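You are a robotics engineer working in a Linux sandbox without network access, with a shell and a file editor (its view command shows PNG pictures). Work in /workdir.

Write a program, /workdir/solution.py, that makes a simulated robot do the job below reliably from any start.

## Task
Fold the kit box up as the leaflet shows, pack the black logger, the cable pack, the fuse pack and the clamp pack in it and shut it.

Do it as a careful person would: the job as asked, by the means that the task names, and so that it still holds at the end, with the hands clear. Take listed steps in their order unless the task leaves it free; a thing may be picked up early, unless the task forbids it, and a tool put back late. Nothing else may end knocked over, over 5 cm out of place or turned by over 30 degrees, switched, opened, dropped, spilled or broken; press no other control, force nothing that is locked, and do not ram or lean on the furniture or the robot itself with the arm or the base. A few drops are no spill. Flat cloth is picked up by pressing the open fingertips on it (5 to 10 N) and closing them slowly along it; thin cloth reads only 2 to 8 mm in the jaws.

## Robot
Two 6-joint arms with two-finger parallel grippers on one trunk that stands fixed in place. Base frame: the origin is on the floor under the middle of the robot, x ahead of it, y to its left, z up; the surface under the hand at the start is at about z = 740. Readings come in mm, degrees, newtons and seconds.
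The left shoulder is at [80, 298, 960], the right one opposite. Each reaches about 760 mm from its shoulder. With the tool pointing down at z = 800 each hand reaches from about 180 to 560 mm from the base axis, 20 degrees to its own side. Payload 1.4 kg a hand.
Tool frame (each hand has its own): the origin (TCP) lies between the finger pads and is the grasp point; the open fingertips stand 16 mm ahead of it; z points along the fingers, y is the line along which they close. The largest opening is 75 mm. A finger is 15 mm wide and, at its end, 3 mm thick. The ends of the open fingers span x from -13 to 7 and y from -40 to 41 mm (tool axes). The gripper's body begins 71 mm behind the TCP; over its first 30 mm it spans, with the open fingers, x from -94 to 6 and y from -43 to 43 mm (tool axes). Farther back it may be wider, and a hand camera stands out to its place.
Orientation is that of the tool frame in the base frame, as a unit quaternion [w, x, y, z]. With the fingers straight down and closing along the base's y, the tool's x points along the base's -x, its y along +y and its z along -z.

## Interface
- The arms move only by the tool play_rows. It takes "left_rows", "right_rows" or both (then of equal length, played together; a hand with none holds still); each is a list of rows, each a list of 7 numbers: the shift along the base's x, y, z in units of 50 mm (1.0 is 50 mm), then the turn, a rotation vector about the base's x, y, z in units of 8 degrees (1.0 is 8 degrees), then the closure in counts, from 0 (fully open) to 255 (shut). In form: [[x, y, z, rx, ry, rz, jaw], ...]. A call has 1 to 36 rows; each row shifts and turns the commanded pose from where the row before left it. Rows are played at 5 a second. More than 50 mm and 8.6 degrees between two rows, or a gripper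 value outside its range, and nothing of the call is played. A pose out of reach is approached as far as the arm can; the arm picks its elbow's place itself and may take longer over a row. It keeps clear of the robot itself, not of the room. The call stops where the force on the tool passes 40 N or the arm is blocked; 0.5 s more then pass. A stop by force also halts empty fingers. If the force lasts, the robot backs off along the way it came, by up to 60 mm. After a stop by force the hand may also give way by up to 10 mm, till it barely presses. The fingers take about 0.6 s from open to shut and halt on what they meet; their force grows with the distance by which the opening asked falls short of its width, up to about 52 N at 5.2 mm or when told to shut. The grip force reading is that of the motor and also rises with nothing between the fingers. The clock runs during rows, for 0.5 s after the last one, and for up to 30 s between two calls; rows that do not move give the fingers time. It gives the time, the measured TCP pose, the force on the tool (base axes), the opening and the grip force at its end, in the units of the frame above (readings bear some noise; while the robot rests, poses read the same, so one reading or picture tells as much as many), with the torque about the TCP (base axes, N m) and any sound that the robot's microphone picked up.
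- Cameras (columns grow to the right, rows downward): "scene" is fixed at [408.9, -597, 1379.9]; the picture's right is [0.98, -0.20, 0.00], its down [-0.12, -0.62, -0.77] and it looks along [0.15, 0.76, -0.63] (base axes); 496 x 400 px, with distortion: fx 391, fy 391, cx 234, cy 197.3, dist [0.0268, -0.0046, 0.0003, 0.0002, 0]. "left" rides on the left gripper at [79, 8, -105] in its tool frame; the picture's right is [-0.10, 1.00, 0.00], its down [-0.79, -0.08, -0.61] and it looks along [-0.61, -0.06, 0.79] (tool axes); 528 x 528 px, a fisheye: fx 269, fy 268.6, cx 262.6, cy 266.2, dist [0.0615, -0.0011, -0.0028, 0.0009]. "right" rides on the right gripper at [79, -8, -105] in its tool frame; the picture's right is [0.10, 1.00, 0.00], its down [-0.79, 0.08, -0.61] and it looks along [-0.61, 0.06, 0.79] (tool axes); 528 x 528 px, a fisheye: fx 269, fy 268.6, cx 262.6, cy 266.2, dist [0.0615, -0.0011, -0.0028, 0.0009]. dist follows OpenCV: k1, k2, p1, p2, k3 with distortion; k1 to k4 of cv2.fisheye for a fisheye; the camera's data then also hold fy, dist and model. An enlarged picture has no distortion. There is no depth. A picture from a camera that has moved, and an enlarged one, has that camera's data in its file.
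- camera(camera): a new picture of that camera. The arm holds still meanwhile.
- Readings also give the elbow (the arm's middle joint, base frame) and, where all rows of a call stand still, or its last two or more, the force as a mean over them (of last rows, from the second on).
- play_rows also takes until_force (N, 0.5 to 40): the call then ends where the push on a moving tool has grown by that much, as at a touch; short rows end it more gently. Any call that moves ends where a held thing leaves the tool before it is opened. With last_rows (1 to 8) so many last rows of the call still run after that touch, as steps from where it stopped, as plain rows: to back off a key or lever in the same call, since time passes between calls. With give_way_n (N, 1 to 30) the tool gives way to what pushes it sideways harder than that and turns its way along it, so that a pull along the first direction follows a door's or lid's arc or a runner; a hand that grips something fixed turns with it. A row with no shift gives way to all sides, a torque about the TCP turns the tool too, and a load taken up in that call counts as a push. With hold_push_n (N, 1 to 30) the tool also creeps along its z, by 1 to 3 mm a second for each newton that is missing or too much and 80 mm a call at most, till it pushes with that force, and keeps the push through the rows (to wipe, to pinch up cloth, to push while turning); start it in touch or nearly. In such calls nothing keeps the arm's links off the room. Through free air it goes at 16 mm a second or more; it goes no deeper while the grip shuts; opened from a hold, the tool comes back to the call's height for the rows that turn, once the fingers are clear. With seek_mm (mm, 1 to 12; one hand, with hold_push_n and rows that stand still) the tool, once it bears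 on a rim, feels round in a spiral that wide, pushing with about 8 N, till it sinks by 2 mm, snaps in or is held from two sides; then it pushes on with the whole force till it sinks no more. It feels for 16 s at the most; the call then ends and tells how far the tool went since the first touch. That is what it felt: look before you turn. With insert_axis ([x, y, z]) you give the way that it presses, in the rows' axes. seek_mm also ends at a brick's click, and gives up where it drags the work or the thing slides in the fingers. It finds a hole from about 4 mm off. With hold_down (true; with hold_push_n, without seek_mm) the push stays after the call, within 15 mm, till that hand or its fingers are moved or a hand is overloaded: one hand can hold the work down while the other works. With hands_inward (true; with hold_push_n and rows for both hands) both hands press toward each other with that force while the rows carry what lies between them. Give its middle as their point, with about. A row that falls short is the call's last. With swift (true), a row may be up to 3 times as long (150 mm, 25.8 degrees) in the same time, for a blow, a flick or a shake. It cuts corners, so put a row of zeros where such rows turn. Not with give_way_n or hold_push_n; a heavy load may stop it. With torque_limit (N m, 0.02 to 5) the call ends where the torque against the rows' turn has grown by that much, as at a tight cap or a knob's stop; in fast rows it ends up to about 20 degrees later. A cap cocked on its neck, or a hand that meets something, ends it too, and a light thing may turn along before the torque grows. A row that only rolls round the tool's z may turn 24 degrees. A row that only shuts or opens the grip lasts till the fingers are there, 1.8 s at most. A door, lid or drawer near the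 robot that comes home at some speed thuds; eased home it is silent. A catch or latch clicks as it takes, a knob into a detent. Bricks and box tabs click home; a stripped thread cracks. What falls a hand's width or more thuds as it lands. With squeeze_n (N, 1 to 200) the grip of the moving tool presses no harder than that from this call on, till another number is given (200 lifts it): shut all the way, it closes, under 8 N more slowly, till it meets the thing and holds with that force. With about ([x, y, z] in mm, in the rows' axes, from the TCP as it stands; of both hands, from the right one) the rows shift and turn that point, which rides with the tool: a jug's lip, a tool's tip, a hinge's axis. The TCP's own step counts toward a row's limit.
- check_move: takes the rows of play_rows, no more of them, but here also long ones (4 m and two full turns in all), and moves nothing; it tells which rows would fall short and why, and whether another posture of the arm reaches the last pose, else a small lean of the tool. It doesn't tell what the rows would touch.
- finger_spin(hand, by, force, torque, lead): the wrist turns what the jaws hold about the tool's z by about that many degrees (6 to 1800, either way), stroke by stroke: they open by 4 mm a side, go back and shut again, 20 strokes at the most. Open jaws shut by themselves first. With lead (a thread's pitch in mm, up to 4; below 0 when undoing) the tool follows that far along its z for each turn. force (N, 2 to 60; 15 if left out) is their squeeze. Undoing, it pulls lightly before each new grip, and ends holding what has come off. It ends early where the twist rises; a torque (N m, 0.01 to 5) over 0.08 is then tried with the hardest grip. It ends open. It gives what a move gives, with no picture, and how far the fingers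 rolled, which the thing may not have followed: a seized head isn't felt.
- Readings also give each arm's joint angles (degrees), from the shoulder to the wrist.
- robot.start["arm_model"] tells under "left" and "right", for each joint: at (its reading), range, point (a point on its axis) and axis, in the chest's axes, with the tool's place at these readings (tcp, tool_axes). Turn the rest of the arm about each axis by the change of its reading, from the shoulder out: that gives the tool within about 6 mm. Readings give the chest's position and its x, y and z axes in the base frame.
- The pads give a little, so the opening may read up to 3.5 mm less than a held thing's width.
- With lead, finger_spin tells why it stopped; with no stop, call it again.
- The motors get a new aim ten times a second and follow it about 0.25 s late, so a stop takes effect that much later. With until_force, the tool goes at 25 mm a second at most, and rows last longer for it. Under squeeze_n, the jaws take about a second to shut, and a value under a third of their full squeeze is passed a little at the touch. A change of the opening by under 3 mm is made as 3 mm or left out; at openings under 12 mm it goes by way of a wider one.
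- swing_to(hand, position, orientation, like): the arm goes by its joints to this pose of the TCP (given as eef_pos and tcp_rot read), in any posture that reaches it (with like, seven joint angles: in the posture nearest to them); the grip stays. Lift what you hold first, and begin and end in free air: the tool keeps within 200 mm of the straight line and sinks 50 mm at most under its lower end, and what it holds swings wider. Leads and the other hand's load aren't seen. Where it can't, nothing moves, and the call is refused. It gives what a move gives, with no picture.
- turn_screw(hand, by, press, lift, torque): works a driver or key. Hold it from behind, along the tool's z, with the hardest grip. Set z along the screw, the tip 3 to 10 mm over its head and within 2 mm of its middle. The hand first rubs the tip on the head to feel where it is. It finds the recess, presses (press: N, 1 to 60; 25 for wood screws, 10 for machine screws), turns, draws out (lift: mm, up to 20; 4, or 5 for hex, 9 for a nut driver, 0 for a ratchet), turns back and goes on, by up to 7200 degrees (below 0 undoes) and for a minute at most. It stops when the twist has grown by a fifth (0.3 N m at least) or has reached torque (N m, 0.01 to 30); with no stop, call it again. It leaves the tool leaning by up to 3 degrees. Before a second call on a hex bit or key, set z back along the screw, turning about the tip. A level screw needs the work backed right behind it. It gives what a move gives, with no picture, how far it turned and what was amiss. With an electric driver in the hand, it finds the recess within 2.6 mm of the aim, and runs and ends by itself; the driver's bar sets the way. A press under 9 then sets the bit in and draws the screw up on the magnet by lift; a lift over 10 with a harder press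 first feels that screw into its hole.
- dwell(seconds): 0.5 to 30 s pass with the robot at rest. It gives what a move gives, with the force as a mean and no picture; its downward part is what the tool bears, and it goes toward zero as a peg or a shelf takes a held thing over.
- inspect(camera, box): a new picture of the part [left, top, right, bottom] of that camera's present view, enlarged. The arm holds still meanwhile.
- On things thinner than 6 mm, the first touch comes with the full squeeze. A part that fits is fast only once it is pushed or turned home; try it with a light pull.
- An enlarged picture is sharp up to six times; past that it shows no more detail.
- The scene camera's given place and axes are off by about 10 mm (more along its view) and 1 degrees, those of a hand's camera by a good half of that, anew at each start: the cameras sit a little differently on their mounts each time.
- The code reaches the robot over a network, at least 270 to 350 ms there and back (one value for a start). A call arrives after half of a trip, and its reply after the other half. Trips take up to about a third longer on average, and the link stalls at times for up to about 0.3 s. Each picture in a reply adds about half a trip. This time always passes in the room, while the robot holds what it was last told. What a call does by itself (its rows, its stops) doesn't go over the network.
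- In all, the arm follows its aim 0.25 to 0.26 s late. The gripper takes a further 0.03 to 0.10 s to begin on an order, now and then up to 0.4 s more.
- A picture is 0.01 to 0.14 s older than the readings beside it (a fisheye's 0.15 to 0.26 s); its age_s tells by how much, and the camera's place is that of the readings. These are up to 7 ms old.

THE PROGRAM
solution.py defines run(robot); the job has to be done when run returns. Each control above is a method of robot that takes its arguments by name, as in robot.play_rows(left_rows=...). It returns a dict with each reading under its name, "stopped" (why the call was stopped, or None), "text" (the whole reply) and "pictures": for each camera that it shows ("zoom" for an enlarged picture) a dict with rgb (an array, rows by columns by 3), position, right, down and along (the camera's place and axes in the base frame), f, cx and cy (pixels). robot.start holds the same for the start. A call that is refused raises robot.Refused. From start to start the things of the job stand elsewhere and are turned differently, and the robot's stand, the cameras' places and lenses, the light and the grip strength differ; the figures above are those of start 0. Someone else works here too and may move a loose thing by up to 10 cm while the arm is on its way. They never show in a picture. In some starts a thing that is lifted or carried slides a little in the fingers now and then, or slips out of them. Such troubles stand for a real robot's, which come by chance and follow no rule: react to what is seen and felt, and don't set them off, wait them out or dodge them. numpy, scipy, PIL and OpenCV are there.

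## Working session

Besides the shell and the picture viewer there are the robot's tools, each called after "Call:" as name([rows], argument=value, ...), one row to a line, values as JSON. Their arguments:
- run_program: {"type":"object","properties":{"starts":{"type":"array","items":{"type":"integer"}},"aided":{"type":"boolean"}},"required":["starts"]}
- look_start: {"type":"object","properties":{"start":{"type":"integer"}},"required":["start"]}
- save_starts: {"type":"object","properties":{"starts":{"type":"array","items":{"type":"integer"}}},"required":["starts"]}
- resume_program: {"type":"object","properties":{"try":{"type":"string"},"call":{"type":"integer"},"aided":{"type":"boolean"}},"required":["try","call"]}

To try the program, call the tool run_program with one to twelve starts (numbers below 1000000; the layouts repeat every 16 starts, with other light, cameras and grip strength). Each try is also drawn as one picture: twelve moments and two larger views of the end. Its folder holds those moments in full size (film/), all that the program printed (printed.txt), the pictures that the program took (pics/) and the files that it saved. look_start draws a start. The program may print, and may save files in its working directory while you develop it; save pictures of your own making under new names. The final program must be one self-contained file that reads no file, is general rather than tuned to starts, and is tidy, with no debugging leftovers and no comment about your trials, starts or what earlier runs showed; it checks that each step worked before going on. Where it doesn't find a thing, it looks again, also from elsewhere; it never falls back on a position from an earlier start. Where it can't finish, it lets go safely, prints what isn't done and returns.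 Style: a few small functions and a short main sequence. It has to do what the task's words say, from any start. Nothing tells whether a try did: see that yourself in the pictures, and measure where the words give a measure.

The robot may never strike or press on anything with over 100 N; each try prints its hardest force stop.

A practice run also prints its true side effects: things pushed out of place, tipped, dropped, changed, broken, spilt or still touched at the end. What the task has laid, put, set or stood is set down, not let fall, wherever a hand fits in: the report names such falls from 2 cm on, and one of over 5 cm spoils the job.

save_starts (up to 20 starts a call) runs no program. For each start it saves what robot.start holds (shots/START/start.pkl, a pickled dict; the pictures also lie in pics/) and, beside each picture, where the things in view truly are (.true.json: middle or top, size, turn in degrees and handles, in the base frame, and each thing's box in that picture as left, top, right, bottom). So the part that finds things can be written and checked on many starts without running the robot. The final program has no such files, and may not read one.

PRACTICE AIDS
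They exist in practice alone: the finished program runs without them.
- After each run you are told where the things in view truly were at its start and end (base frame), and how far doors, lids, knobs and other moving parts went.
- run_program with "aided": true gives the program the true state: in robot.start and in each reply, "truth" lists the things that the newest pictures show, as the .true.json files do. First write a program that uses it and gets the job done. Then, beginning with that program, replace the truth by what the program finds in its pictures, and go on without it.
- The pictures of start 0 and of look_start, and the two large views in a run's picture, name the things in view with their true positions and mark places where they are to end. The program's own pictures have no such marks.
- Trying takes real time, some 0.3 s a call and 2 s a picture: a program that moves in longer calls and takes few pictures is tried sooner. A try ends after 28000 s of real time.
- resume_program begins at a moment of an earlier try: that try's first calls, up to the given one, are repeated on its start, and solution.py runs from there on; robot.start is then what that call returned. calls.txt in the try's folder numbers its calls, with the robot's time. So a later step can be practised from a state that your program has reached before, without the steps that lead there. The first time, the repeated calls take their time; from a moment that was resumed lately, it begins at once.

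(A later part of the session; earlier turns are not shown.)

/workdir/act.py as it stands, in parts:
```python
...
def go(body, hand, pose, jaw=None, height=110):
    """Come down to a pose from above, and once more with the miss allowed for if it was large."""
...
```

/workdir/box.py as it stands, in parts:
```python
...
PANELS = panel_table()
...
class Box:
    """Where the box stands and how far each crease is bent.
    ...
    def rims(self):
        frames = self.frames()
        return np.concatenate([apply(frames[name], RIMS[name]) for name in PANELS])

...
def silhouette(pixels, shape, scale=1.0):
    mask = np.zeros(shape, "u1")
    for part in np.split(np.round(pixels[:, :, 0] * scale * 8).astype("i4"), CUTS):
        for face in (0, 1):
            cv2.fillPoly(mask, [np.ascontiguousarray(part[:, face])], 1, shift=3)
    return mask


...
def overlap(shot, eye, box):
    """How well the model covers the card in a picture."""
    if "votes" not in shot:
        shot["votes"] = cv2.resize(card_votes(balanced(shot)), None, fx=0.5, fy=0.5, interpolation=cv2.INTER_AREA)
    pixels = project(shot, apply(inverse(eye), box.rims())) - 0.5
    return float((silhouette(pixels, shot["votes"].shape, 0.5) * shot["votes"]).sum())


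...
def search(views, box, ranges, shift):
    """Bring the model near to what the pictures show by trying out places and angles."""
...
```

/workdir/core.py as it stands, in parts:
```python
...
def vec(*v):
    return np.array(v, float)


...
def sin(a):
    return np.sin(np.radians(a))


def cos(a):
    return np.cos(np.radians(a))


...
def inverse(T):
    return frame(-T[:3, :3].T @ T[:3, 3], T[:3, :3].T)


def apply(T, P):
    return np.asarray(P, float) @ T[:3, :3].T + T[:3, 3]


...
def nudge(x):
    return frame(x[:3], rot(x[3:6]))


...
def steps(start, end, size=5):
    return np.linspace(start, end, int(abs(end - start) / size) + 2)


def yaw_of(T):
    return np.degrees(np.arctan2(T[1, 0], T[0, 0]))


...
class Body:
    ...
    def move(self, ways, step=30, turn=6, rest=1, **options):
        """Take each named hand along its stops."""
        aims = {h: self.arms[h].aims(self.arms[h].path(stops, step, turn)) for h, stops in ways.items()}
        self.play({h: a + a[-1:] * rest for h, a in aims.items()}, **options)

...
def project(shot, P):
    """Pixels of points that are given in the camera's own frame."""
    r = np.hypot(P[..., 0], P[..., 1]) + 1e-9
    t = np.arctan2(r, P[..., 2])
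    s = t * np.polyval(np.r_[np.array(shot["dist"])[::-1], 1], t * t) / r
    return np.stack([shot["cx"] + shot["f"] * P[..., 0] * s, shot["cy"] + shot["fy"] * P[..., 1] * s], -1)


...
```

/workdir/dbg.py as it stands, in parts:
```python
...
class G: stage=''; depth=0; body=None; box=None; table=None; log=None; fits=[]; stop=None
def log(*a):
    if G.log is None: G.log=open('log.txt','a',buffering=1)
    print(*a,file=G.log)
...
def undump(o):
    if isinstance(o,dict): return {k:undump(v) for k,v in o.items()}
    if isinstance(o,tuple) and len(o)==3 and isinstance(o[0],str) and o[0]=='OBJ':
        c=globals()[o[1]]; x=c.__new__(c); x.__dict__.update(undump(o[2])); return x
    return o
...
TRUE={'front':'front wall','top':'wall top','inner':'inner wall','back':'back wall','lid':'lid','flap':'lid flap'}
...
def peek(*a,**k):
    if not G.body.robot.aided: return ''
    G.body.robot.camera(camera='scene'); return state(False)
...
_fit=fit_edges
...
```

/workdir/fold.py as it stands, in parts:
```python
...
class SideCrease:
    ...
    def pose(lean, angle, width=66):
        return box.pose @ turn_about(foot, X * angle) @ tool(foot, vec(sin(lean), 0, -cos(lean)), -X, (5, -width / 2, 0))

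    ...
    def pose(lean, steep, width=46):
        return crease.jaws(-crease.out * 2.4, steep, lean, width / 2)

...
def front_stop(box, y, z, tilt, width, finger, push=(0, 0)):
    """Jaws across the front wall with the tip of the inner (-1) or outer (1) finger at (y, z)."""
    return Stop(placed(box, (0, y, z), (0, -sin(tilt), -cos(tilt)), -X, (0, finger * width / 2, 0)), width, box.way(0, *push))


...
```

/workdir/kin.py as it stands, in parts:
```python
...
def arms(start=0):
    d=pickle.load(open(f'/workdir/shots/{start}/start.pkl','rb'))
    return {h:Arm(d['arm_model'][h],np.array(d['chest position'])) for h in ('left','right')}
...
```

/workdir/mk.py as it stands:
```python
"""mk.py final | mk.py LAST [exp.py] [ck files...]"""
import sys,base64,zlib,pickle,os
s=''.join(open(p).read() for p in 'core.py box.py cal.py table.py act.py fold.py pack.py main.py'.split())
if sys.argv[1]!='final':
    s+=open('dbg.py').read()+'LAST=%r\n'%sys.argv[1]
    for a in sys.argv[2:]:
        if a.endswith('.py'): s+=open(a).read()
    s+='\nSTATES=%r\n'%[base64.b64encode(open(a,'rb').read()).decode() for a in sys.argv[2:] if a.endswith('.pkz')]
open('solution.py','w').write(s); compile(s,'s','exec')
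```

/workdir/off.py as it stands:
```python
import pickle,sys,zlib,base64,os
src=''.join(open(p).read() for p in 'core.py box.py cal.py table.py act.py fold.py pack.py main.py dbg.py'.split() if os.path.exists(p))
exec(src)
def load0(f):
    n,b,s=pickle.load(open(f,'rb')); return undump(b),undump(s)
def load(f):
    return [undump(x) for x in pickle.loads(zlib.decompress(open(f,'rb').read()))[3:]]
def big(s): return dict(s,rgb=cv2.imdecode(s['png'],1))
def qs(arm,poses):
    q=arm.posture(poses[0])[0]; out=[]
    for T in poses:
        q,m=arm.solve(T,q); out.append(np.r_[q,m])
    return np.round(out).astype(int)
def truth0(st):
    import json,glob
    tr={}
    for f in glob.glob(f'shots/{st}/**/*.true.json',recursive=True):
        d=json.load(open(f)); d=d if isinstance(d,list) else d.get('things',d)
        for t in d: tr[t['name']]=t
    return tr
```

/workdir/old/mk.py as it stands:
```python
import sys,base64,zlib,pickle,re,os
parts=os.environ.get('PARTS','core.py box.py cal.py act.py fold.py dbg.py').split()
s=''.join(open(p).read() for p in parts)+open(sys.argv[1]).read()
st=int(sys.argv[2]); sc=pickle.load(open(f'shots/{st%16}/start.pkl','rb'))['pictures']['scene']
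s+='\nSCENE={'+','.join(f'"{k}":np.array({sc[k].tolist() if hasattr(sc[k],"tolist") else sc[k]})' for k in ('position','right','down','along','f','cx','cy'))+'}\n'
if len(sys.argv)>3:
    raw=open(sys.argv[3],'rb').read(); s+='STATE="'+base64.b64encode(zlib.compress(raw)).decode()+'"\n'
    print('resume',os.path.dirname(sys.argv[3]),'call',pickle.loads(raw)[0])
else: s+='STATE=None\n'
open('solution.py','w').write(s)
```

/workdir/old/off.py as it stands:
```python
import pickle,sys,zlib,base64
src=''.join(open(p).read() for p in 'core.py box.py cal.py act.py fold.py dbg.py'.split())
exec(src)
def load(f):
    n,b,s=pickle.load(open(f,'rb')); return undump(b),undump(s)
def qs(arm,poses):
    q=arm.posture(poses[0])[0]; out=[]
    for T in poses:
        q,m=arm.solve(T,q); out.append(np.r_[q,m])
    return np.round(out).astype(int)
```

```bash
cd /workdir && for s in 13 4 3; do echo "#### $s"; cut -c1-220 runs/087_start$s/log.txt; done
```

```text
#### 13
edge 255 (439 124 7)/(443 120 7)  off [ 0.2 -0.3  0.4  1.2  2.9  1.6] [ 0.5 -0.3  0.1 -0.1 -0.1 -2.9] fus(342 434) cla(480 407) cab(534 -328) bla(342 -274)
== lay call 35 t65
40   see black r (342 -295 y60) q0.79 /(343 -296 749 y59 t0)
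41 look  (439 124 7)/(443 120 7)  fit 369/402
50   see black r (342 -295 y60) q0.79 /(343 -296 749 y59 t0)
51 drag  
56 look  (401 127 5)/(404 124 4)  fit 338/396
60 drag  
65 look  (394 125 3)/(398 123 2)  fit 288/390
== sides call 69 t141
w54.2 69 lift_ear -1 
73 look  (394 126 2)/(397 123 1) fe-=27/28 fit 252/385
w42.8 77 twist_side -1 
82 look  (386 122 2)/(390 119 1) s-=23/24 fe-=28/27 fit 309/371
86 lever_side -1 
89 look  (388 122 2)/(391 119 2) s-=44/43 fe-=27/27 fit 276/368
w2.1 93 overbend_side -1 152 
97 look  (386 123 2)/(389 119 1) s-=84/76 fe-=0/8 fit 303/412
w54.7 101 lift_ear 1 
105 look  (383 131 -0)/(386 128 -1) s-=86/76 fe-=0/8 fe+=28/29 fit 247/434 247/434 356/674 355/672 448/844
w42.8 113 twist_side 1 
118 look  (390 125 -1)/(394 121 -2) s-=85/76 fe-=0/8 s+=26/26 fe+=27/27 fit 283/418
122 lever_side 1 
126 look  (391 125 -1)/(395 121 -2) s-=84/76 fe-=0/8 s+=40/41 fe+=27/27 fit 272/403
w2.7 130 overbend_side 1 152 
134 look  (393 126 -1)/(396 121 -2) s-=85/75 fe-=0/8 s+=81/80 fe+=0/-4 fit 201/413 201/413 318/647 318/647 397/802
w2.1 142 overbend_side 1 155 
147 look  (396 122 -1)/(399 117 -2) s-=83/75 fe-=0/8 s+=86/86 fe+=0/-5 fit 246/424 245/424 346/666 346/666 434/803
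== ears call 155 t404
156 press_down right 
w3.4 158 turn_ear left be+ 
w0.0 162 turn_ear left be- TROUBLE the ear is not in the jaws w0/30
165 withdraw  
169 look  (420 141 -18)/(424 138 -19) s-=73/71 fe-=0/8 be-=-4/-1 s+=80/79 fe+=0/-4 be+=79/71 fit 260/466 259/465 360/708 359/669 410/867
180   see clamp l (474 410 y10) q0.80 /(482 400 749 y-171 t0)
183 drag  
188 look  TROUBLE the box could not be made out w75/75
STOPPED the box could not be made out
196 withdraw  
#### 4
edge 156 (342 244 17)/(344 240 16)  off [-0.7  0.1 -0.3  1.1  0.4  0.3] [ 0.8  0.3 -0.6 -0.5  0.9 -4.6] fus(372 524) cla(192 440) cab(447 -196) bla(252 -124)
== lay call 35 t66
38   see clamp l (207 439 y45) q0.18 /(204 436 749 y12 t0)
45   see clamp l (205 444 y16) q0.44 /(204 436 749 y12 t0)
52   see clamp l (200 442 y16) q0.45 /(204 436 749 y12 t0)
59   see clamp l (203 443 y16) q0.44 /(204 436 749 y12 t0)
STOPPED the clamp pack was not found
60 withdraw  
#### 3
edge 216 (421 46 -49)/(416 49 -48)  off [ 0.4 -0.5  0.3 -1.9  0.9  2.1] [-1.2 -0.3  0.2 -0.3 -1.2  0.5] fus(504 293) cla(363 281) cab(564 -340) bla(321 -343)
== lay call 35 t65
37   see fuse  l (501 298 y-16) q0.82 /(496 299 748 y165 t0)
40   see clamp l (364 284 y56) q0.89 /(359 284 749 y56 t0)
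42   see clamp l (365 284 y56) q0.93 /(359 284 749 y56 t0)
40 pick_up left clamp w38.7 jaw66 tilt12
w38.7 44 carry_pack left 
45 set_down left 
40 set_aside clamp pack left 
49   see clamp l (357 341 y-2) q0.77 /(351 341 749 y0 t0)
52 look  (421 45 -48)/(416 49 -48)  fit 238/378
58   see fuse  l (503 298 y-17) q0.86 /(496 299 748 y165 t0)
61   see clamp l (357 341 y-2) q0.78 /(351 341 749 y0 t0)
   TEXT 65 ["right hand out of reach, approached as far as the arm can: row 12 (row 12: the arm would meet the robot's body; short by 20.0 mm and 0.0 degrees)"]
64 drag  TROUBLE a pose was out of reach w0/0
67 withdraw  
71 look  (422 47 -48)/(416 49 -48)  fit 230/385 230/385 384/590
   TEXT 78 ["right hand out of reach, approached as far as the arm can: row 13 (row 13: the arm would meet the robot's body; short by 21.0 mm and 0.0 degrees)"]
77 drag  TROUBLE a pose was out of reach w0/0
80 withdraw  
84 look  (423 47 -49)/(417 49 -48)  fit 211/384 211/384 374/592
   TEXT 91 ["right hand out of reach, approached as far as the arm can: row 13 (row 13: the arm would meet the robot's body; short by 21.0 mm and 0.0 degrees)"]
90 drag  TROUBLE a pose was out of reach w0/0
93 withdraw  
97 look  (423 47 -49)/(418 50 -48)  fit 224/380 224/380 376/584
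   TEXT 104 ["right hand out of reach, approached as far as the arm can: row 13 (row 13: the arm would meet the robot's body; short by 22.0 mm and 0.0 degrees)"]
103 drag  TROUBLE a pose was out of reach w0/0
106 withdraw  
110 look  (423 48 -49)/(418 51 -48)  fit 212/380 212/380 362/586
   TEXT 117 ["right hand out of reach, approached as far as the arm can: row 13 (row 13: the arm would meet the robot's body; short by 21.0 mm and 0.0 degrees)"]
116 drag  TROUBLE a pose was out of reach w0/0
119 withdraw  
123 look  (424 48 -49)/(418 51 -48)  fit 218/389 218/389 376/589
   TEXT 130 ["right hand out of reach, approached as far as the arm can: row 12 (row 12: the arm would meet the robot's body; short by 21.0 mm and 0.0 degrees)"]
129 drag  TROUBLE a pose was out of reach w0/0
132 withdraw  
136 look  (424 46 -49)/(419 50 -48)  fit 253/380
   TEXT 141 ["right hand out of reach, approached as far as the arm can: row 12 (row 12: the arm would meet the robot's body; short by 20.0 mm and 0.0 degrees)"]
140 drag  TROUBLE a pose was out of reach w0/0
143 withdraw  
147 look  (423 46 -49)/(419 50 -48)  fit 237/380
   TEXT 152 ["right hand out of reach, approached as far as the arm can: row 12 (row 12: the arm would meet the robot's body; short by 19.0 mm and 0.0 degrees)"]
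151 drag  TROUBLE a pose was out of reach w0/0
154 withdraw  
158 look  (425 48 -49)/(419 50 -48)  fit 225/385 225/385 302/588 302/588 477/771
   TEXT 167 ["right hand out of reach, approached as far as the arm can: row 13 (row 13: the arm would meet the robot's body; short by 22.0 mm and 0.0 degrees)"]
166 drag  TROUBLE a pose was out of reach w0/0
169 withdraw  
173 look  (424 48 -49)/(419 50 -48)  fit 226/379 226/379 343/587
   TEXT 180 ["right hand out of reach, approached as far as the arm can: row 13 (row 13: the arm would meet the robot's body; short by 18.0 mm and 0.0 degrees)"]
179 drag  TROUBLE a pose was out of reach w0/0
182 withdraw  
186 look  (424 46 -49)/(420 49 -49)  fit 234/384 234/384 371/590
STOPPED the blank could not be moved
192 withdraw  
```

```bash
cd /workdir && cut -c1-220 runs/087_start0/log.txt
```

```text
edge 294 (513 174 7)/(523 170 7)  off [ 0.  -0.1  0.2  2.7  1.  -1.6] [ 0.7 -0.1  0.2  1.6  1.2  0.6] fus(354 377) cla(624 461) cab(582 -217) bla(360 -205)
== lay call 35 t67
37   see fuse  l (355 378 y26) q0.81 /(368 373 748 y26 t0)
39   see fuse  l (355 378 y26) q0.89 /(368 373 748 y26 t0)
37 pick_up left fuse  w34.4 jaw61 tilt12
w34.4 41 carry_pack left 
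42 set_down left 
37 set_aside fuse pack left 
46   see fuse  l (340 403 y-3) q0.73 /(354 398 748 y-1 t0)
50   see cable r (590 -212 y20) q0.78 /(596 -217 749 y20 t0)
53   see black r (367 -223 y-34) q0.78 /(376 -225 749 y-36 t0)
54 look  (514 173 7)/(523 170 7)  fit 399/489
60   see fuse  l (340 402 y-3) q0.71 /(354 398 748 y-1 t0)
64   see cable r (590 -213 y20) q0.78 /(596 -217 749 y20 t0)
67   see black r (367 -223 y-34) q0.79 /(376 -225 749 y-36 t0)
68 drag  
73 look  (432 172 5)/(442 169 4)  fit 332/396
77 drag  
82 look  (426 169 3)/(436 166 2)  fit 329/392
== sides call 86 t182
w55.5 86 lift_ear -1 
90 look  (424 171 2)/(434 168 2) fe-=28/28 fit 326/378
w42.9 94 twist_side -1 
99 look  (416 168 2)/(427 165 2) s-=23/22 fe-=28/27 fit 320/367
   TEXT 106 ['stopped in row 2 (left hand): the force on the tool passed its limit at 49 N (the readings are from after the stop); the commanded pose is now the mea']
103 lever_side -1 TROUBLE stopped in row 2 (left hand): the force on the tool passed its limit at 49 N (the readings are from after the stop); the commanded pose is now the measured one w54/75
108 withdraw  
112 look  (463 213 6)/(472 209 6 t3) s-=37/38 fe-=27/27 fit 208/444 209/444 328/675 325/673 399/863
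122   see fuse  l (342 406 y8) q0.73 /(354 402 748 y6 t0)
124   see fuse  l (342 407 y10) q0.74 /(354 402 748 y6 t0)
122 pick_up left fuse  w34.4 jaw61 tilt12
w34.4 126 carry_pack left 
127 set_down left 
122 set_aside fuse pack left 
131   see fuse  l (340 441 y2) q0.73 /(353 436 748 y-1 t0)
136   see black r (366 -223 y-34) q0.79 /(376 -225 749 y-36 t0)
137 drag  
142 look  (430 201 -1)/(441 197 -1) s-=37/38 fe-=28/27 fit 337/380
146 drag  
151 look  (418 169 1)/(428 165 0) s-=37/38 fe-=29/27 fit 296/369
w6.3 155 overbend_side -1 152 
159 look  (414 173 -0)/(425 170 -1) s-=85/76 fe-=0/10 fit 302/402
w55.5 163 lift_ear 1 
168 look  (415 175 0)/(425 172 0) s-=84/76 fe-=0/10 fe+=29/29 fit 314/430
w42.9 172 twist_side 1 
177 look  (424 173 0)/(435 169 0) s-=82/76 fe-=0/10 s+=26/26 fe+=27/26 fit 308/425
181 lever_side 1 
185 look  (424 173 0)/(435 169 0) s-=85/75 fe-=0/10 s+=44/41 fe+=27/26 fit 288/415
w0.0 189 overbend_side 1 152 TROUBLE the side is not in the jaws w0/75
191 withdraw  
195 look  (417 169 1)/(426 165 1) s-=75/75 fe-=0/10 s+=31/29 fe+=30/26 fit 223/413 223/413 362/582
201 lever_side 1 
204 look  (416 168 0)/(427 165 0) s-=75/75 fe-=0/10 s+=44/44 fe+=33/26 fit 300/382
w2.2 208 overbend_side 1 152 
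212 look  (418 168 1)/(428 164 0) s-=75/75 fe-=0/10 s+=77/77 fe+=0/-5 fit 275/403
w3.0 216 overbend_side 1 155 
220 look  (419 166 1)/(429 163 1) s-=75/75 fe-=0/10 s+=85/84 fe+=0/-6 fit 305/402
== ears call 224 t574
226   see fuse  l (340 441 y3) q0.73 /(353 436 748 y1 t0)
231   see black r (367 -222 y-36) q0.75 /(376 -225 749 y-36 t0)
233   see black r (367 -224 y-36) q0.81 /(376 -225 749 y-36 t0)
231 pick_up right black w39.6 jaw66 tilt12
w39.6 235 carry_pack right 
236 set_down right 
231 set_aside black logger right 
240   see black r (362 -224 y1) q0.76 /(373 -225 749 y0 t0)
241 drag  
246 look  (396 168 1)/(406 164 1) s-=74/75 fe-=0/10 s+=84/84 fe+=0/-6 be+=-16/-15 fit 299/426
251 press_down right 
w3.3 253 turn_ear left be+ 
w0.0 257 turn_ear left be- TROUBLE the ear is not in the jaws w0/30
260 withdraw  
264 look  (414 186 -14)/(425 184 -14) s-=72/71 fe-=0/10 s+=81/81 fe+=0/-5 be+=74/72 fit 223/386 222/385 338/575
272   see fuse  l (340 441 y3) q0.73 /(353 436 748 y1 t0)
277   see black r (362 -225 y1) q0.77 /(373 -225 749 y0 t0)
278 drag  
283 look  (396 169 -4)/(406 166 -5) s-=71/71 fe-=0/10 s+=81/81 fe+=0/-5 be+=72/71 fit 253/365
288 press_down right 
w1.9 290 turn_ear left be- 
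297 look  (393 170 -4)/(404 167 -4) s-=75/76 fe-=0/11 be-=86/89 s+=82/81 fe+=0/-5 be+=73/71 fit 276/367
302 press_down right 
w1.9 304 turn_ear left fe+ 
w1.9 307 turn_ear left fe- 
313 look  (394 171 -4)/(404 168 -4) s-=75/76 fe-=86/89 be-=86/89 s+=86/85 fe+=86/88 be+=72/71 fit 296/385
== front call 317 t842
w2.2 318 hold_side  
321 look  (393 173 -3)/(403 169 -4) s-=90/90 fe-=86/89 s+=85/85 fe+=87/88 fit 230/356
325 raise_front  
332 look  (394 170 -4)/(405 167 -4) front=39/39 s-=92/90 fe-=86/89 s+=84/84 fe+=86/88 fit 212/352 213/351 318/569 318/569 462/740
341 roll_front  /(405 167 -4) front=/83 top=/92 inner=/15 s-=/90 fe-=/90 s+=/90 fe+=/89
w16.3 346 squeeze_front  /(405 167 -4) front=/49 top=/53 inner=/15 s-=/90 fe-=/89 s+=/85 fe+=/88
353 look  TROUBLE the box could not be made out w75/75
361 withdraw  
365 look  (395 169 -4)/(405 168 -4) front=51/49 top=0/53 inner=98/15 s-=92/76 fe-=86/89 s+=85/85 fe+=86/88 fit 162/414 165/412 236/638 236/638 252/769 252/769 209/406 274/397
w2.2 370 hold_side  
373 look  (398 171 -4)/(409 169 -4) front=54/49 top=0/53 inner=97/15 s-=89/90 fe-=86/89 s+=85/85 fe+=86/88 fit 165/340 165/340 259/547 259/547 326/707
382 roll_front  /(408 166 -4) front=/37 top=/50 inner=/13 s-=/89 fe-=/89 s+=/84 fe+=/88
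w0.0 388 squeeze_front  TROUBLE the double wall is not in the jaws w0/2
389 withdraw  
393 look  (397 171 -3)/(408 169 -4) front=39/37 top=7/52 inner=58/14 s-=89/76 fe-=86/89 s+=84/84 fe+=87/88 fit 184/406 173/475 383/634
w2.2 400 hold_side  
403 look  (400 173 -3)/(411 170 -4) front=44/37 top=5/52 inner=53/14 s-=90/90 fe-=86/89 s+=84/84 fe+=86/88 fit 197/386 198/387 318/620 315/620 405/806
412 roll_front  /(411 170 -4) front=/37 top=/49 inner=/13 s-=/89 fe-=/89 s+=/84 fe+=/88
w0.0 418 squeeze_front  TROUBLE the double wall is not in the jaws w0/2
419 withdraw  
423 look  (400 171 -3)/(410 170 -4) front=35/37 top=41/49 inner=24/13 s-=90/76 fe-=86/89 s+=85/84 fe+=86/88 fit 204/423 205/417 368/595
w2.2 430 hold_side  
433 look  (403 175 -3)/(414 173 -4) front=38/38 top=41/49 inner=22/13 s-=90/89 fe-=86/89 s+=84/84 fe+=86/88 fit 182/386 182/386 289/614 289/615 372/810
442 roll_front  /(413 173 -3) front=/37 top=/49 inner=/13 s-=/88 fe-=/89 s+=/84 fe+=/88
w0.0 448 squeeze_front  TROUBLE the double wall is not in the jaws w0/2
449 withdraw  
453 look  (406 175 -2)/(417 173 -3) front=38/37 top=29/49 inner=34/13 s-=90/76 fe-=86/89 s+=84/84 fe+=86/88 fit 241/391 182/422 338/599 333/597 427/791
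w2.2 462 hold_side  
465 look  TROUBLE the box could not be made out w75/2
473 withdraw  
477 look  (410 177 -2)/(421 175 -3) front=38/38 top=38/49 inner=24/13 s-=90/76 fe-=86/89 s+=83/84 fe+=86/88 fit 188/394 189/396 264/617 262/619 354/809 358/819 283/394
w2.2 482 hold_side  
485 look  (414 179 -2)/(425 176 -3) front=39/38 top=38/49 inner=22/13 s-=90/90 fe-=86/89 s+=84/84 fe+=86/88 fit 177/393 177/394 285/631 285/631 374/813
494 roll_front  /(424 176 -3) front=/37 top=/49 inner=/13 s-=/88 fe-=/89 s+=/84 fe+=/88
w0.0 500 squeeze_front  TROUBLE the double wall is not in the jaws w0/2
501 withdraw  
505 look  (416 182 -2)/(427 180 -3) front=37/37 top=21/50 inner=44/13 s-=90/76 fe-=86/88 s+=84/84 fe+=86/88 fit 275/397
STOPPED the front wall would not lock
509 withdraw  
```

```bash
cd /workdir && cat > tv.py <<'E'
"""tv.py files...: tracker pictures with truth-angle model overlay"""
from off import *
def true_angles(box,T,n):
    return {c:T[TRUE[c]]['now'] for c in TRUE if TRUE[c] in T and T[TRUE[c]]['n']>=n-12}
if __name__=='__main__':
    ims=[]
    for f in sys.argv[1:]:
        if 'fp_' in f:
            s=pickle.load(open(f,'rb')); ims.append(big(s[0])['rgb'][:400]); continue
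        views,box,ranges,T,n=pickle.load(open(f,'rb'))
        for s,eye in views[:2]: ims.append(big(s)['rgb'][:400])
    while len(ims)%3: ims.append(ims[0]*0)
    cv2.imwrite('v/a.png',np.vstack([np.hstack(ims[i:i+3]) for i in range(0,len(ims),3)])[...,::-1])
E
python3 tv.py runs/087_start13/tr_0192.pkl runs/087_start0/tr_0357.pkl runs/087_start4/fp_0038.pkl runs/087_start4/fp_0045.pkl
```

```text
(no output)
```

View /workdir/v/a.png

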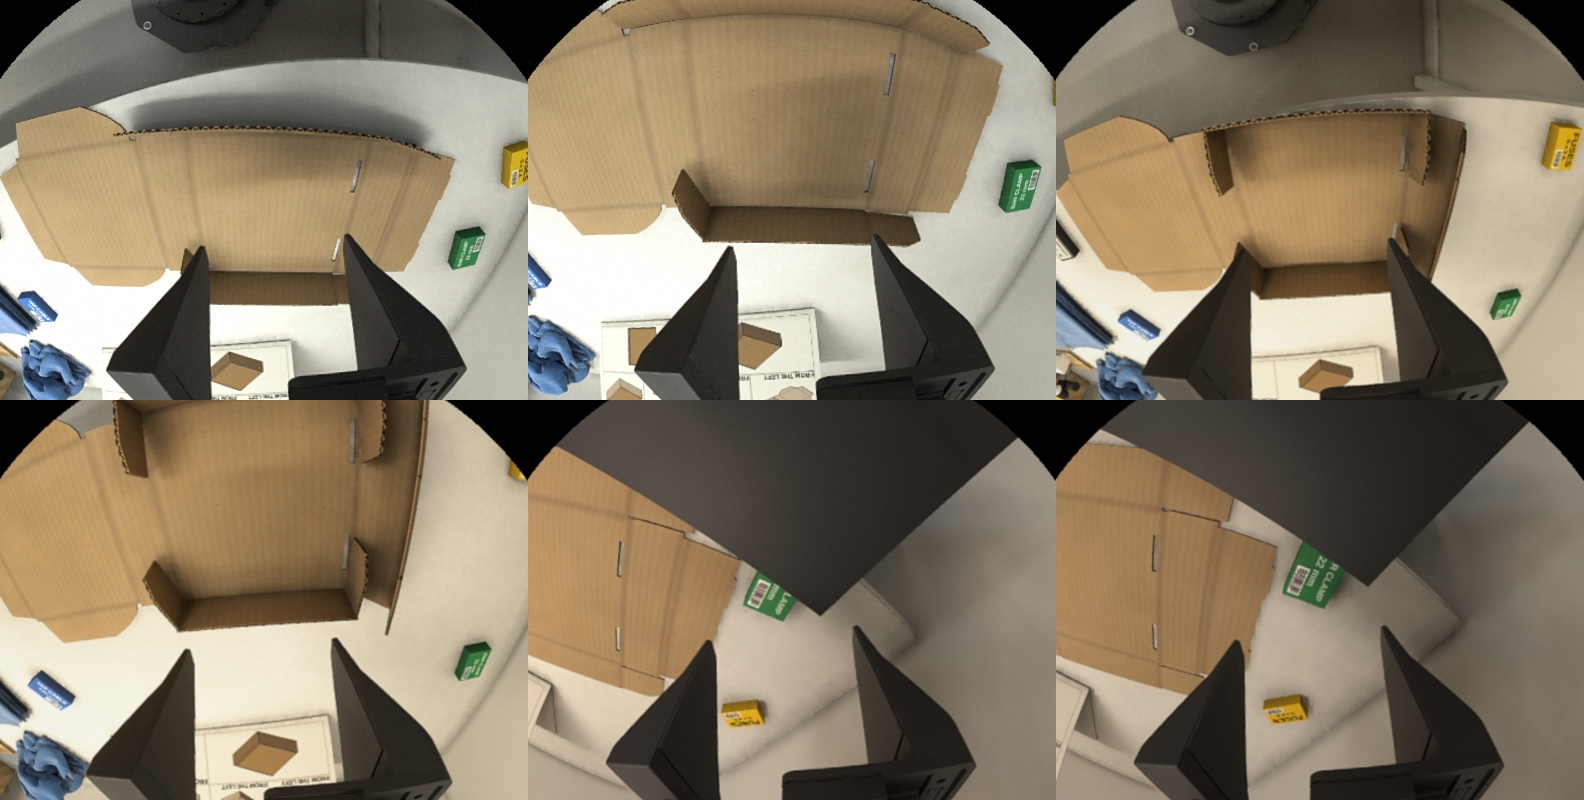

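```bash
cd /workdir && ls runs/087_start0/ck_03[2-4]*; cat >> dbg.py <<'E'
def tell(h,tag=''):
    b=G.body; a=b.arms[h]; T=inverse(G.box.pose)@a.pose()
    return '%s %s(%.0f %.0f %.0f) w%.1f F(%.0f %.0f %.0f)'%(tag,h[0],*T[:3,3],a.width,*(vec(*b.reply[h+'_contact_force'])@G.box.pose[:3,:3]))
def both(cam='right'):
    G.body.robot.camera(camera=cam); return peek()
E
cat > x1.py <<'E'
def experiment(body,box,table):
    def stop(y, z, width=0, push=(0, 0)):
        return front_stop(box, y + 2, z, 0, width, -1, push)
    go(body, "left", stop(168, 62).pose, 0, 130)
    body.move({"left": [stop(y, z, 0, (-4, 0)) for y, z in ((128, 70), (105, 84), (85, 90), (70, 87))]}, step=8, rest=0); log(tell('left'),both())
    over = [stop(84 - 36 * sin(a), 55 + 36 * cos(a), min(54, 2 * (a - 30)), (-7 * cos(a), -6 * sin(a))) for a in steps(35, 90, 7)]
    down = [stop(48 + (50 - z) / 4, z, 52 - (50 - z) / 2.5, (0, -5)) for z in steps(50, 16, 4)]
    for part in (over[:5],over[5:],down[:3],down[3:6],down[6:]):
        body.move({"left": part}, rest=0); log(tell('left'),both())
    body.move({"left": [stop(y, 17, w, (0, -1)) for y, w in np.linspace((57, 36), (74, 14), 7)]}, squeeze_n=25); log(tell('left'),both())
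E
python3 mk.py front x1.py runs/087_start0/ck_0340.pkz
```

```text
runs/087_start0/ck_0325.pkz
runs/087_start0/ck_0340.pkz
```

Call:
resume_program(try="087_start0", call=340, aided=true)

```text
start 0: the program ran to its end; ended at 924 s after 22 calls; force stops 1, the hardest at 49 N; side effects: kit box front is still touched; kit box inner is still touched; kit box right side is still touched; picture: runs/088_start0/film.png
truly, at the start (base frame, mm): kit box middle [523.0, 170.0, 741.0], turned -173.0 degrees; black logger middle [376.0, -225.0, 749.0], turned -36.0 degrees; kit box inside top [524.0, 168.0, 743.0], turned -173.0 degrees; cable pack middle [596.0, -217.0, 749.0], turned 20.0 degrees; fuse pack middle [368.0, 373.0, 748.0], turned 26.0 degrees; clamp pack middle [637.0, 454.0, 749.0], turned 5.0 degrees; kit box right lid wing middle [444.0, -61.0, 741.0], turned to 0.0 degrees (shut 90.0, open 0.0); kit box right back ear middle [421.0, 47.0, 741.0], turned to 0.0 degrees (shut 90.0, open 0.0); kit box right front ear middle [395.0, 268.0, 741.0], turned to -0.0 degrees (shut 90.0, open 0.0); kit box lid middle [549.0, -46.0, 741.0], turned to 0.0 degrees (shut 90.0, open 0.0); kit box right side middle [408.0, 157.0, 741.0], turned to 0.0 degrees (shut 90.0, open 0.0); kit box lid flap middle [560.0, -147.0, 741.0], turned to 0.0 degrees (shut 90.0, open 0.0); kit box back wall middle [536.0, 60.0, 741.0], turned to -0.0 degrees (shut 90.0, open 0.0); kit box wall top middle [507.0, 308.0, 741.0], turned to -0.0 degrees (shut 90.0, open 0.0); kit box front wall middle [511.0, 281.0, 741.0], turned to -0.0 degrees (shut 90.0, open 0.0); kit box inner wall middle [504.0, 336.0, 741.0], turned to -0.0 degrees (shut 90.0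, open 0.0)
truly, at the end (base frame, mm): kit box middle [405.0, 167.0, 741.0], turned 176.0 degrees; black logger middle [373.0, -225.0, 749.0], turned 0.0 degrees; kit box inside top [405.0, 166.0, 743.0], turned 176.0 degrees; cable pack middle [596.0, -217.0, 749.0], turned 20.0 degrees; fuse pack middle [353.0, 436.0, 748.0], turned 1.0 degrees; clamp pack middle [637.0, 454.0, 749.0], turned 5.0 degrees; kit box inner wall middle [411.0, 242.0, 769.0], turned to 91.2 degrees (shut 90.0, open 0.0); kit box front wall middle [412.0, 254.0, 766.0], turned to 89.4 degrees (shut 90.0, open 0.0); kit box wall top middle [411.0, 251.0, 791.0], turned to 76.9 degrees (shut 90.0, open 0.0); kit box right side middle [314.0, 174.0, 766.0], turned to 89.7 degrees (shut 90.0, open 0.0); kit box right back ear middle [335.0, 89.0, 766.0], turned to 88.8 degrees (shut 90.0, open 0.0); kit box right front ear middle [349.0, 255.0, 766.0], turned to 89.6 degrees (shut 90.0, open 0.0); kit box left front ear middle [474.0, 246.0, 767.0], turned to 89.8 degrees (shut 90.0, open 0.0); kit box back wall middle [397.0, 56.0, 741.0], turned to 0.1 degrees (shut 90.0, open 0.0); kit box left side middle [497.0, 160.0, 766.0], turned to 88.5 degrees (shut 90.0, open 0.0); kit box left back ear middle [464.0, 70.0, 767.0], turned to 71.2 degrees (shut 90.0, open 0.0)
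truly, parts that move: kit box right lid wing turns from 90 (shut) to 0 (open) degrees: 0 at the start, 0 to 0.9 on the way, 0.8 at the end; kit box right back ear turns from 90 (shut) to 0 (open) degrees: 0 at the start, -2.4 to 165.1 on the way, 88.8 at the end; kit box right front ear turns from 90 (shut) to 0 (open) degrees: -0 at the start, -1.9 to 164.7 on the way, 89.6 at the end; kit box lid turns from 90 (shut) to 0 (open) degrees: 0 at the start, 0 to 4.6 on the way, 0 at the end; kit box right side turns from 90 (shut) to 0 (open) degrees: 0 at the start, -0.2 to 135.6 on the way, 89.7 at the end; kit box lid flap turns from 90 (shut) to 0 (open) degrees: 0 at the start, 0 to 1.5 on the way, 1.2 at the end; kit box back wall turns from 90 (shut) to 0 (open) degrees: -0 at the start, -3.6 to 2.8 on the way, 0.1 at the end; kit box wall top turns from 90 (shut) to 0 (open) degrees: -0 at the start, -0 to 97.2 on the way, 76.9 at the end
DONE front 362
```

```bash
cd /workdir && cat runs/088_start0/log.txt | cut -c1-200; ls runs/088_start0/pics | grep right.png | head -20; python3 - <<'E'
import cv2,glob,numpy as np
fs=sorted(glob.glob('/workdir/runs/088_start0/pics/*right.png'))[-7:]
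ims=[cv2.imread(f)[130:400,200:500] for f in fs]+[np.zeros((270,300,3),'u1')]
cv2.imwrite('/workdir/v/a.png',np.vstack([np.hstack(ims[:4]),np.hstack(ims[4:8])]))
E
```

```text
resumed 340 front
 l(-2 71 88) w0.0 F(-2 5 2) /(405 167 -4) front=/91 top=/14 inner=/12 s-=/90 fe-=/92 s+=/84 fe+=/92
 l(-2 67 69) w54.4 F(0 1 5) /(405 167 -4) front=/91 top=/59 inner=/13 s-=/90 fe-=/98 s+=/85 fe+=/96
 l(-2 66 51) w54.4 F(-1 -1 5) /(405 167 -4) front=/89 top=/81 inner=/13 s-=/90 fe-=/90 s+=/88 fe+=/96
 l(-3 68 41) w48.5 F(0 -0 5) /(405 167 -4) front=/86 top=/95 inner=/13 s-=/90 fe-=/89 s+=/90 fe+=/91
 l(-3 70 33) w44.8 F(1 -0 7) /(405 167 -4) front=/88 top=/97 inner=/22 s-=/90 fe-=/91 s+=/91 fe+=/92
 l(-3 72 16) w36.3 F(1 -1 6) /(405 167 -4) front=/88 top=/97 inner=/46 s-=/90 fe-=/90 s+=/91 fe+=/90
 l(-4 80 15) w20.0 F(-1 1 1) /(405 167 -4) front=/89 top=/79 inner=/88 s-=/90 fe-=/90 s+=/89 fe+=/90
395_right.png
398_right.png
401_right.png
404_right.png
407_right.png
410_right.png
413_right.png
```

```bash
cd /workdir && cat > bench.py <<'E'
from tv import *
import glob,time
def agreement(views,box):
    hit=tot=0
    for shot,eye in views:
        overlap(shot,eye,box)
        m=silhouette(project(shot, apply(inverse(eye), box.rims())) - 0.5, shot["votes"].shape, 0.5)
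        v=shot['votes']; hit+=(m*v).sum(); tot+=(v.clip(0)*cv2.dilate(m,np.ones((41,41),'u1'))).sum()
    return hit/tot
def one(views,box,ranges,shift):
    creases = [c for c in PANELS if c in ranges or abs(box.angles[c]) > 2]
    doubt = [50, 50, 0.3, 0.1, 0.1, 20] + [10 if c in ranges else 3 for c in creases]
    s=search(views, box, ranges, shift)
    f,g,n,_=_fit(views,s,creases,doubt,(10,6,4))
    return '%.2f a%.3f/%.3f (%.0f %.0f %.0f)'%(g/n,agreement(views,s),agreement(views,f),*f.pose[:2,3],yaw_of(f.pose))
if __name__=='__main__':
  for f in sys.argv[1:]:
    views,box,ranges,T,n=pickle.load(open(f,'rb')); box=undump(box); views=[(big(s),e) for s,e in views]; ranges=ranges or {}
    k=T['kit box']; t=time.time()
    off=Box(box.pose@nudge([50,-50,0,0,0,12]),box.angles)
    print(f[9:-4],len(views),k['centre'][:2],k['yaw']%360-180,'|',one(views,box,ranges,16),'|',one(views,off,ranges,16),'|',one(views,off,ranges,120),'%.1fs'%(time.time()-t))
E
python3 bench.py runs/087_start13/tr_0{069,077,105,138,173,192,196}.pkl runs/087_start3/tr_0{075,162}.pkl runs/087_start0/tr_0{116,317,336,357,369}.pkl
```

```text
Traceback (most recent call last):
  File "/workdir/bench.py", line 21, in <module>
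    print(f[9:-4],len(views),k['centre'][:2],k['yaw']%360-180,'|',one(views,box,ranges,16),'|',one(views,off,ranges,16),'|',one(views,off,ranges,120),'%.1fs'%(time.time()-t))
                                                                  ~~~^^^^^^^^^^^^^^^^^^^^^
  File "/workdir/bench.py", line 14, in one
    f,g,n,_=_fit(views,s,creases,doubt,(10,6,4))
            ^^^^
NameError: name '_fit' is not defined
```

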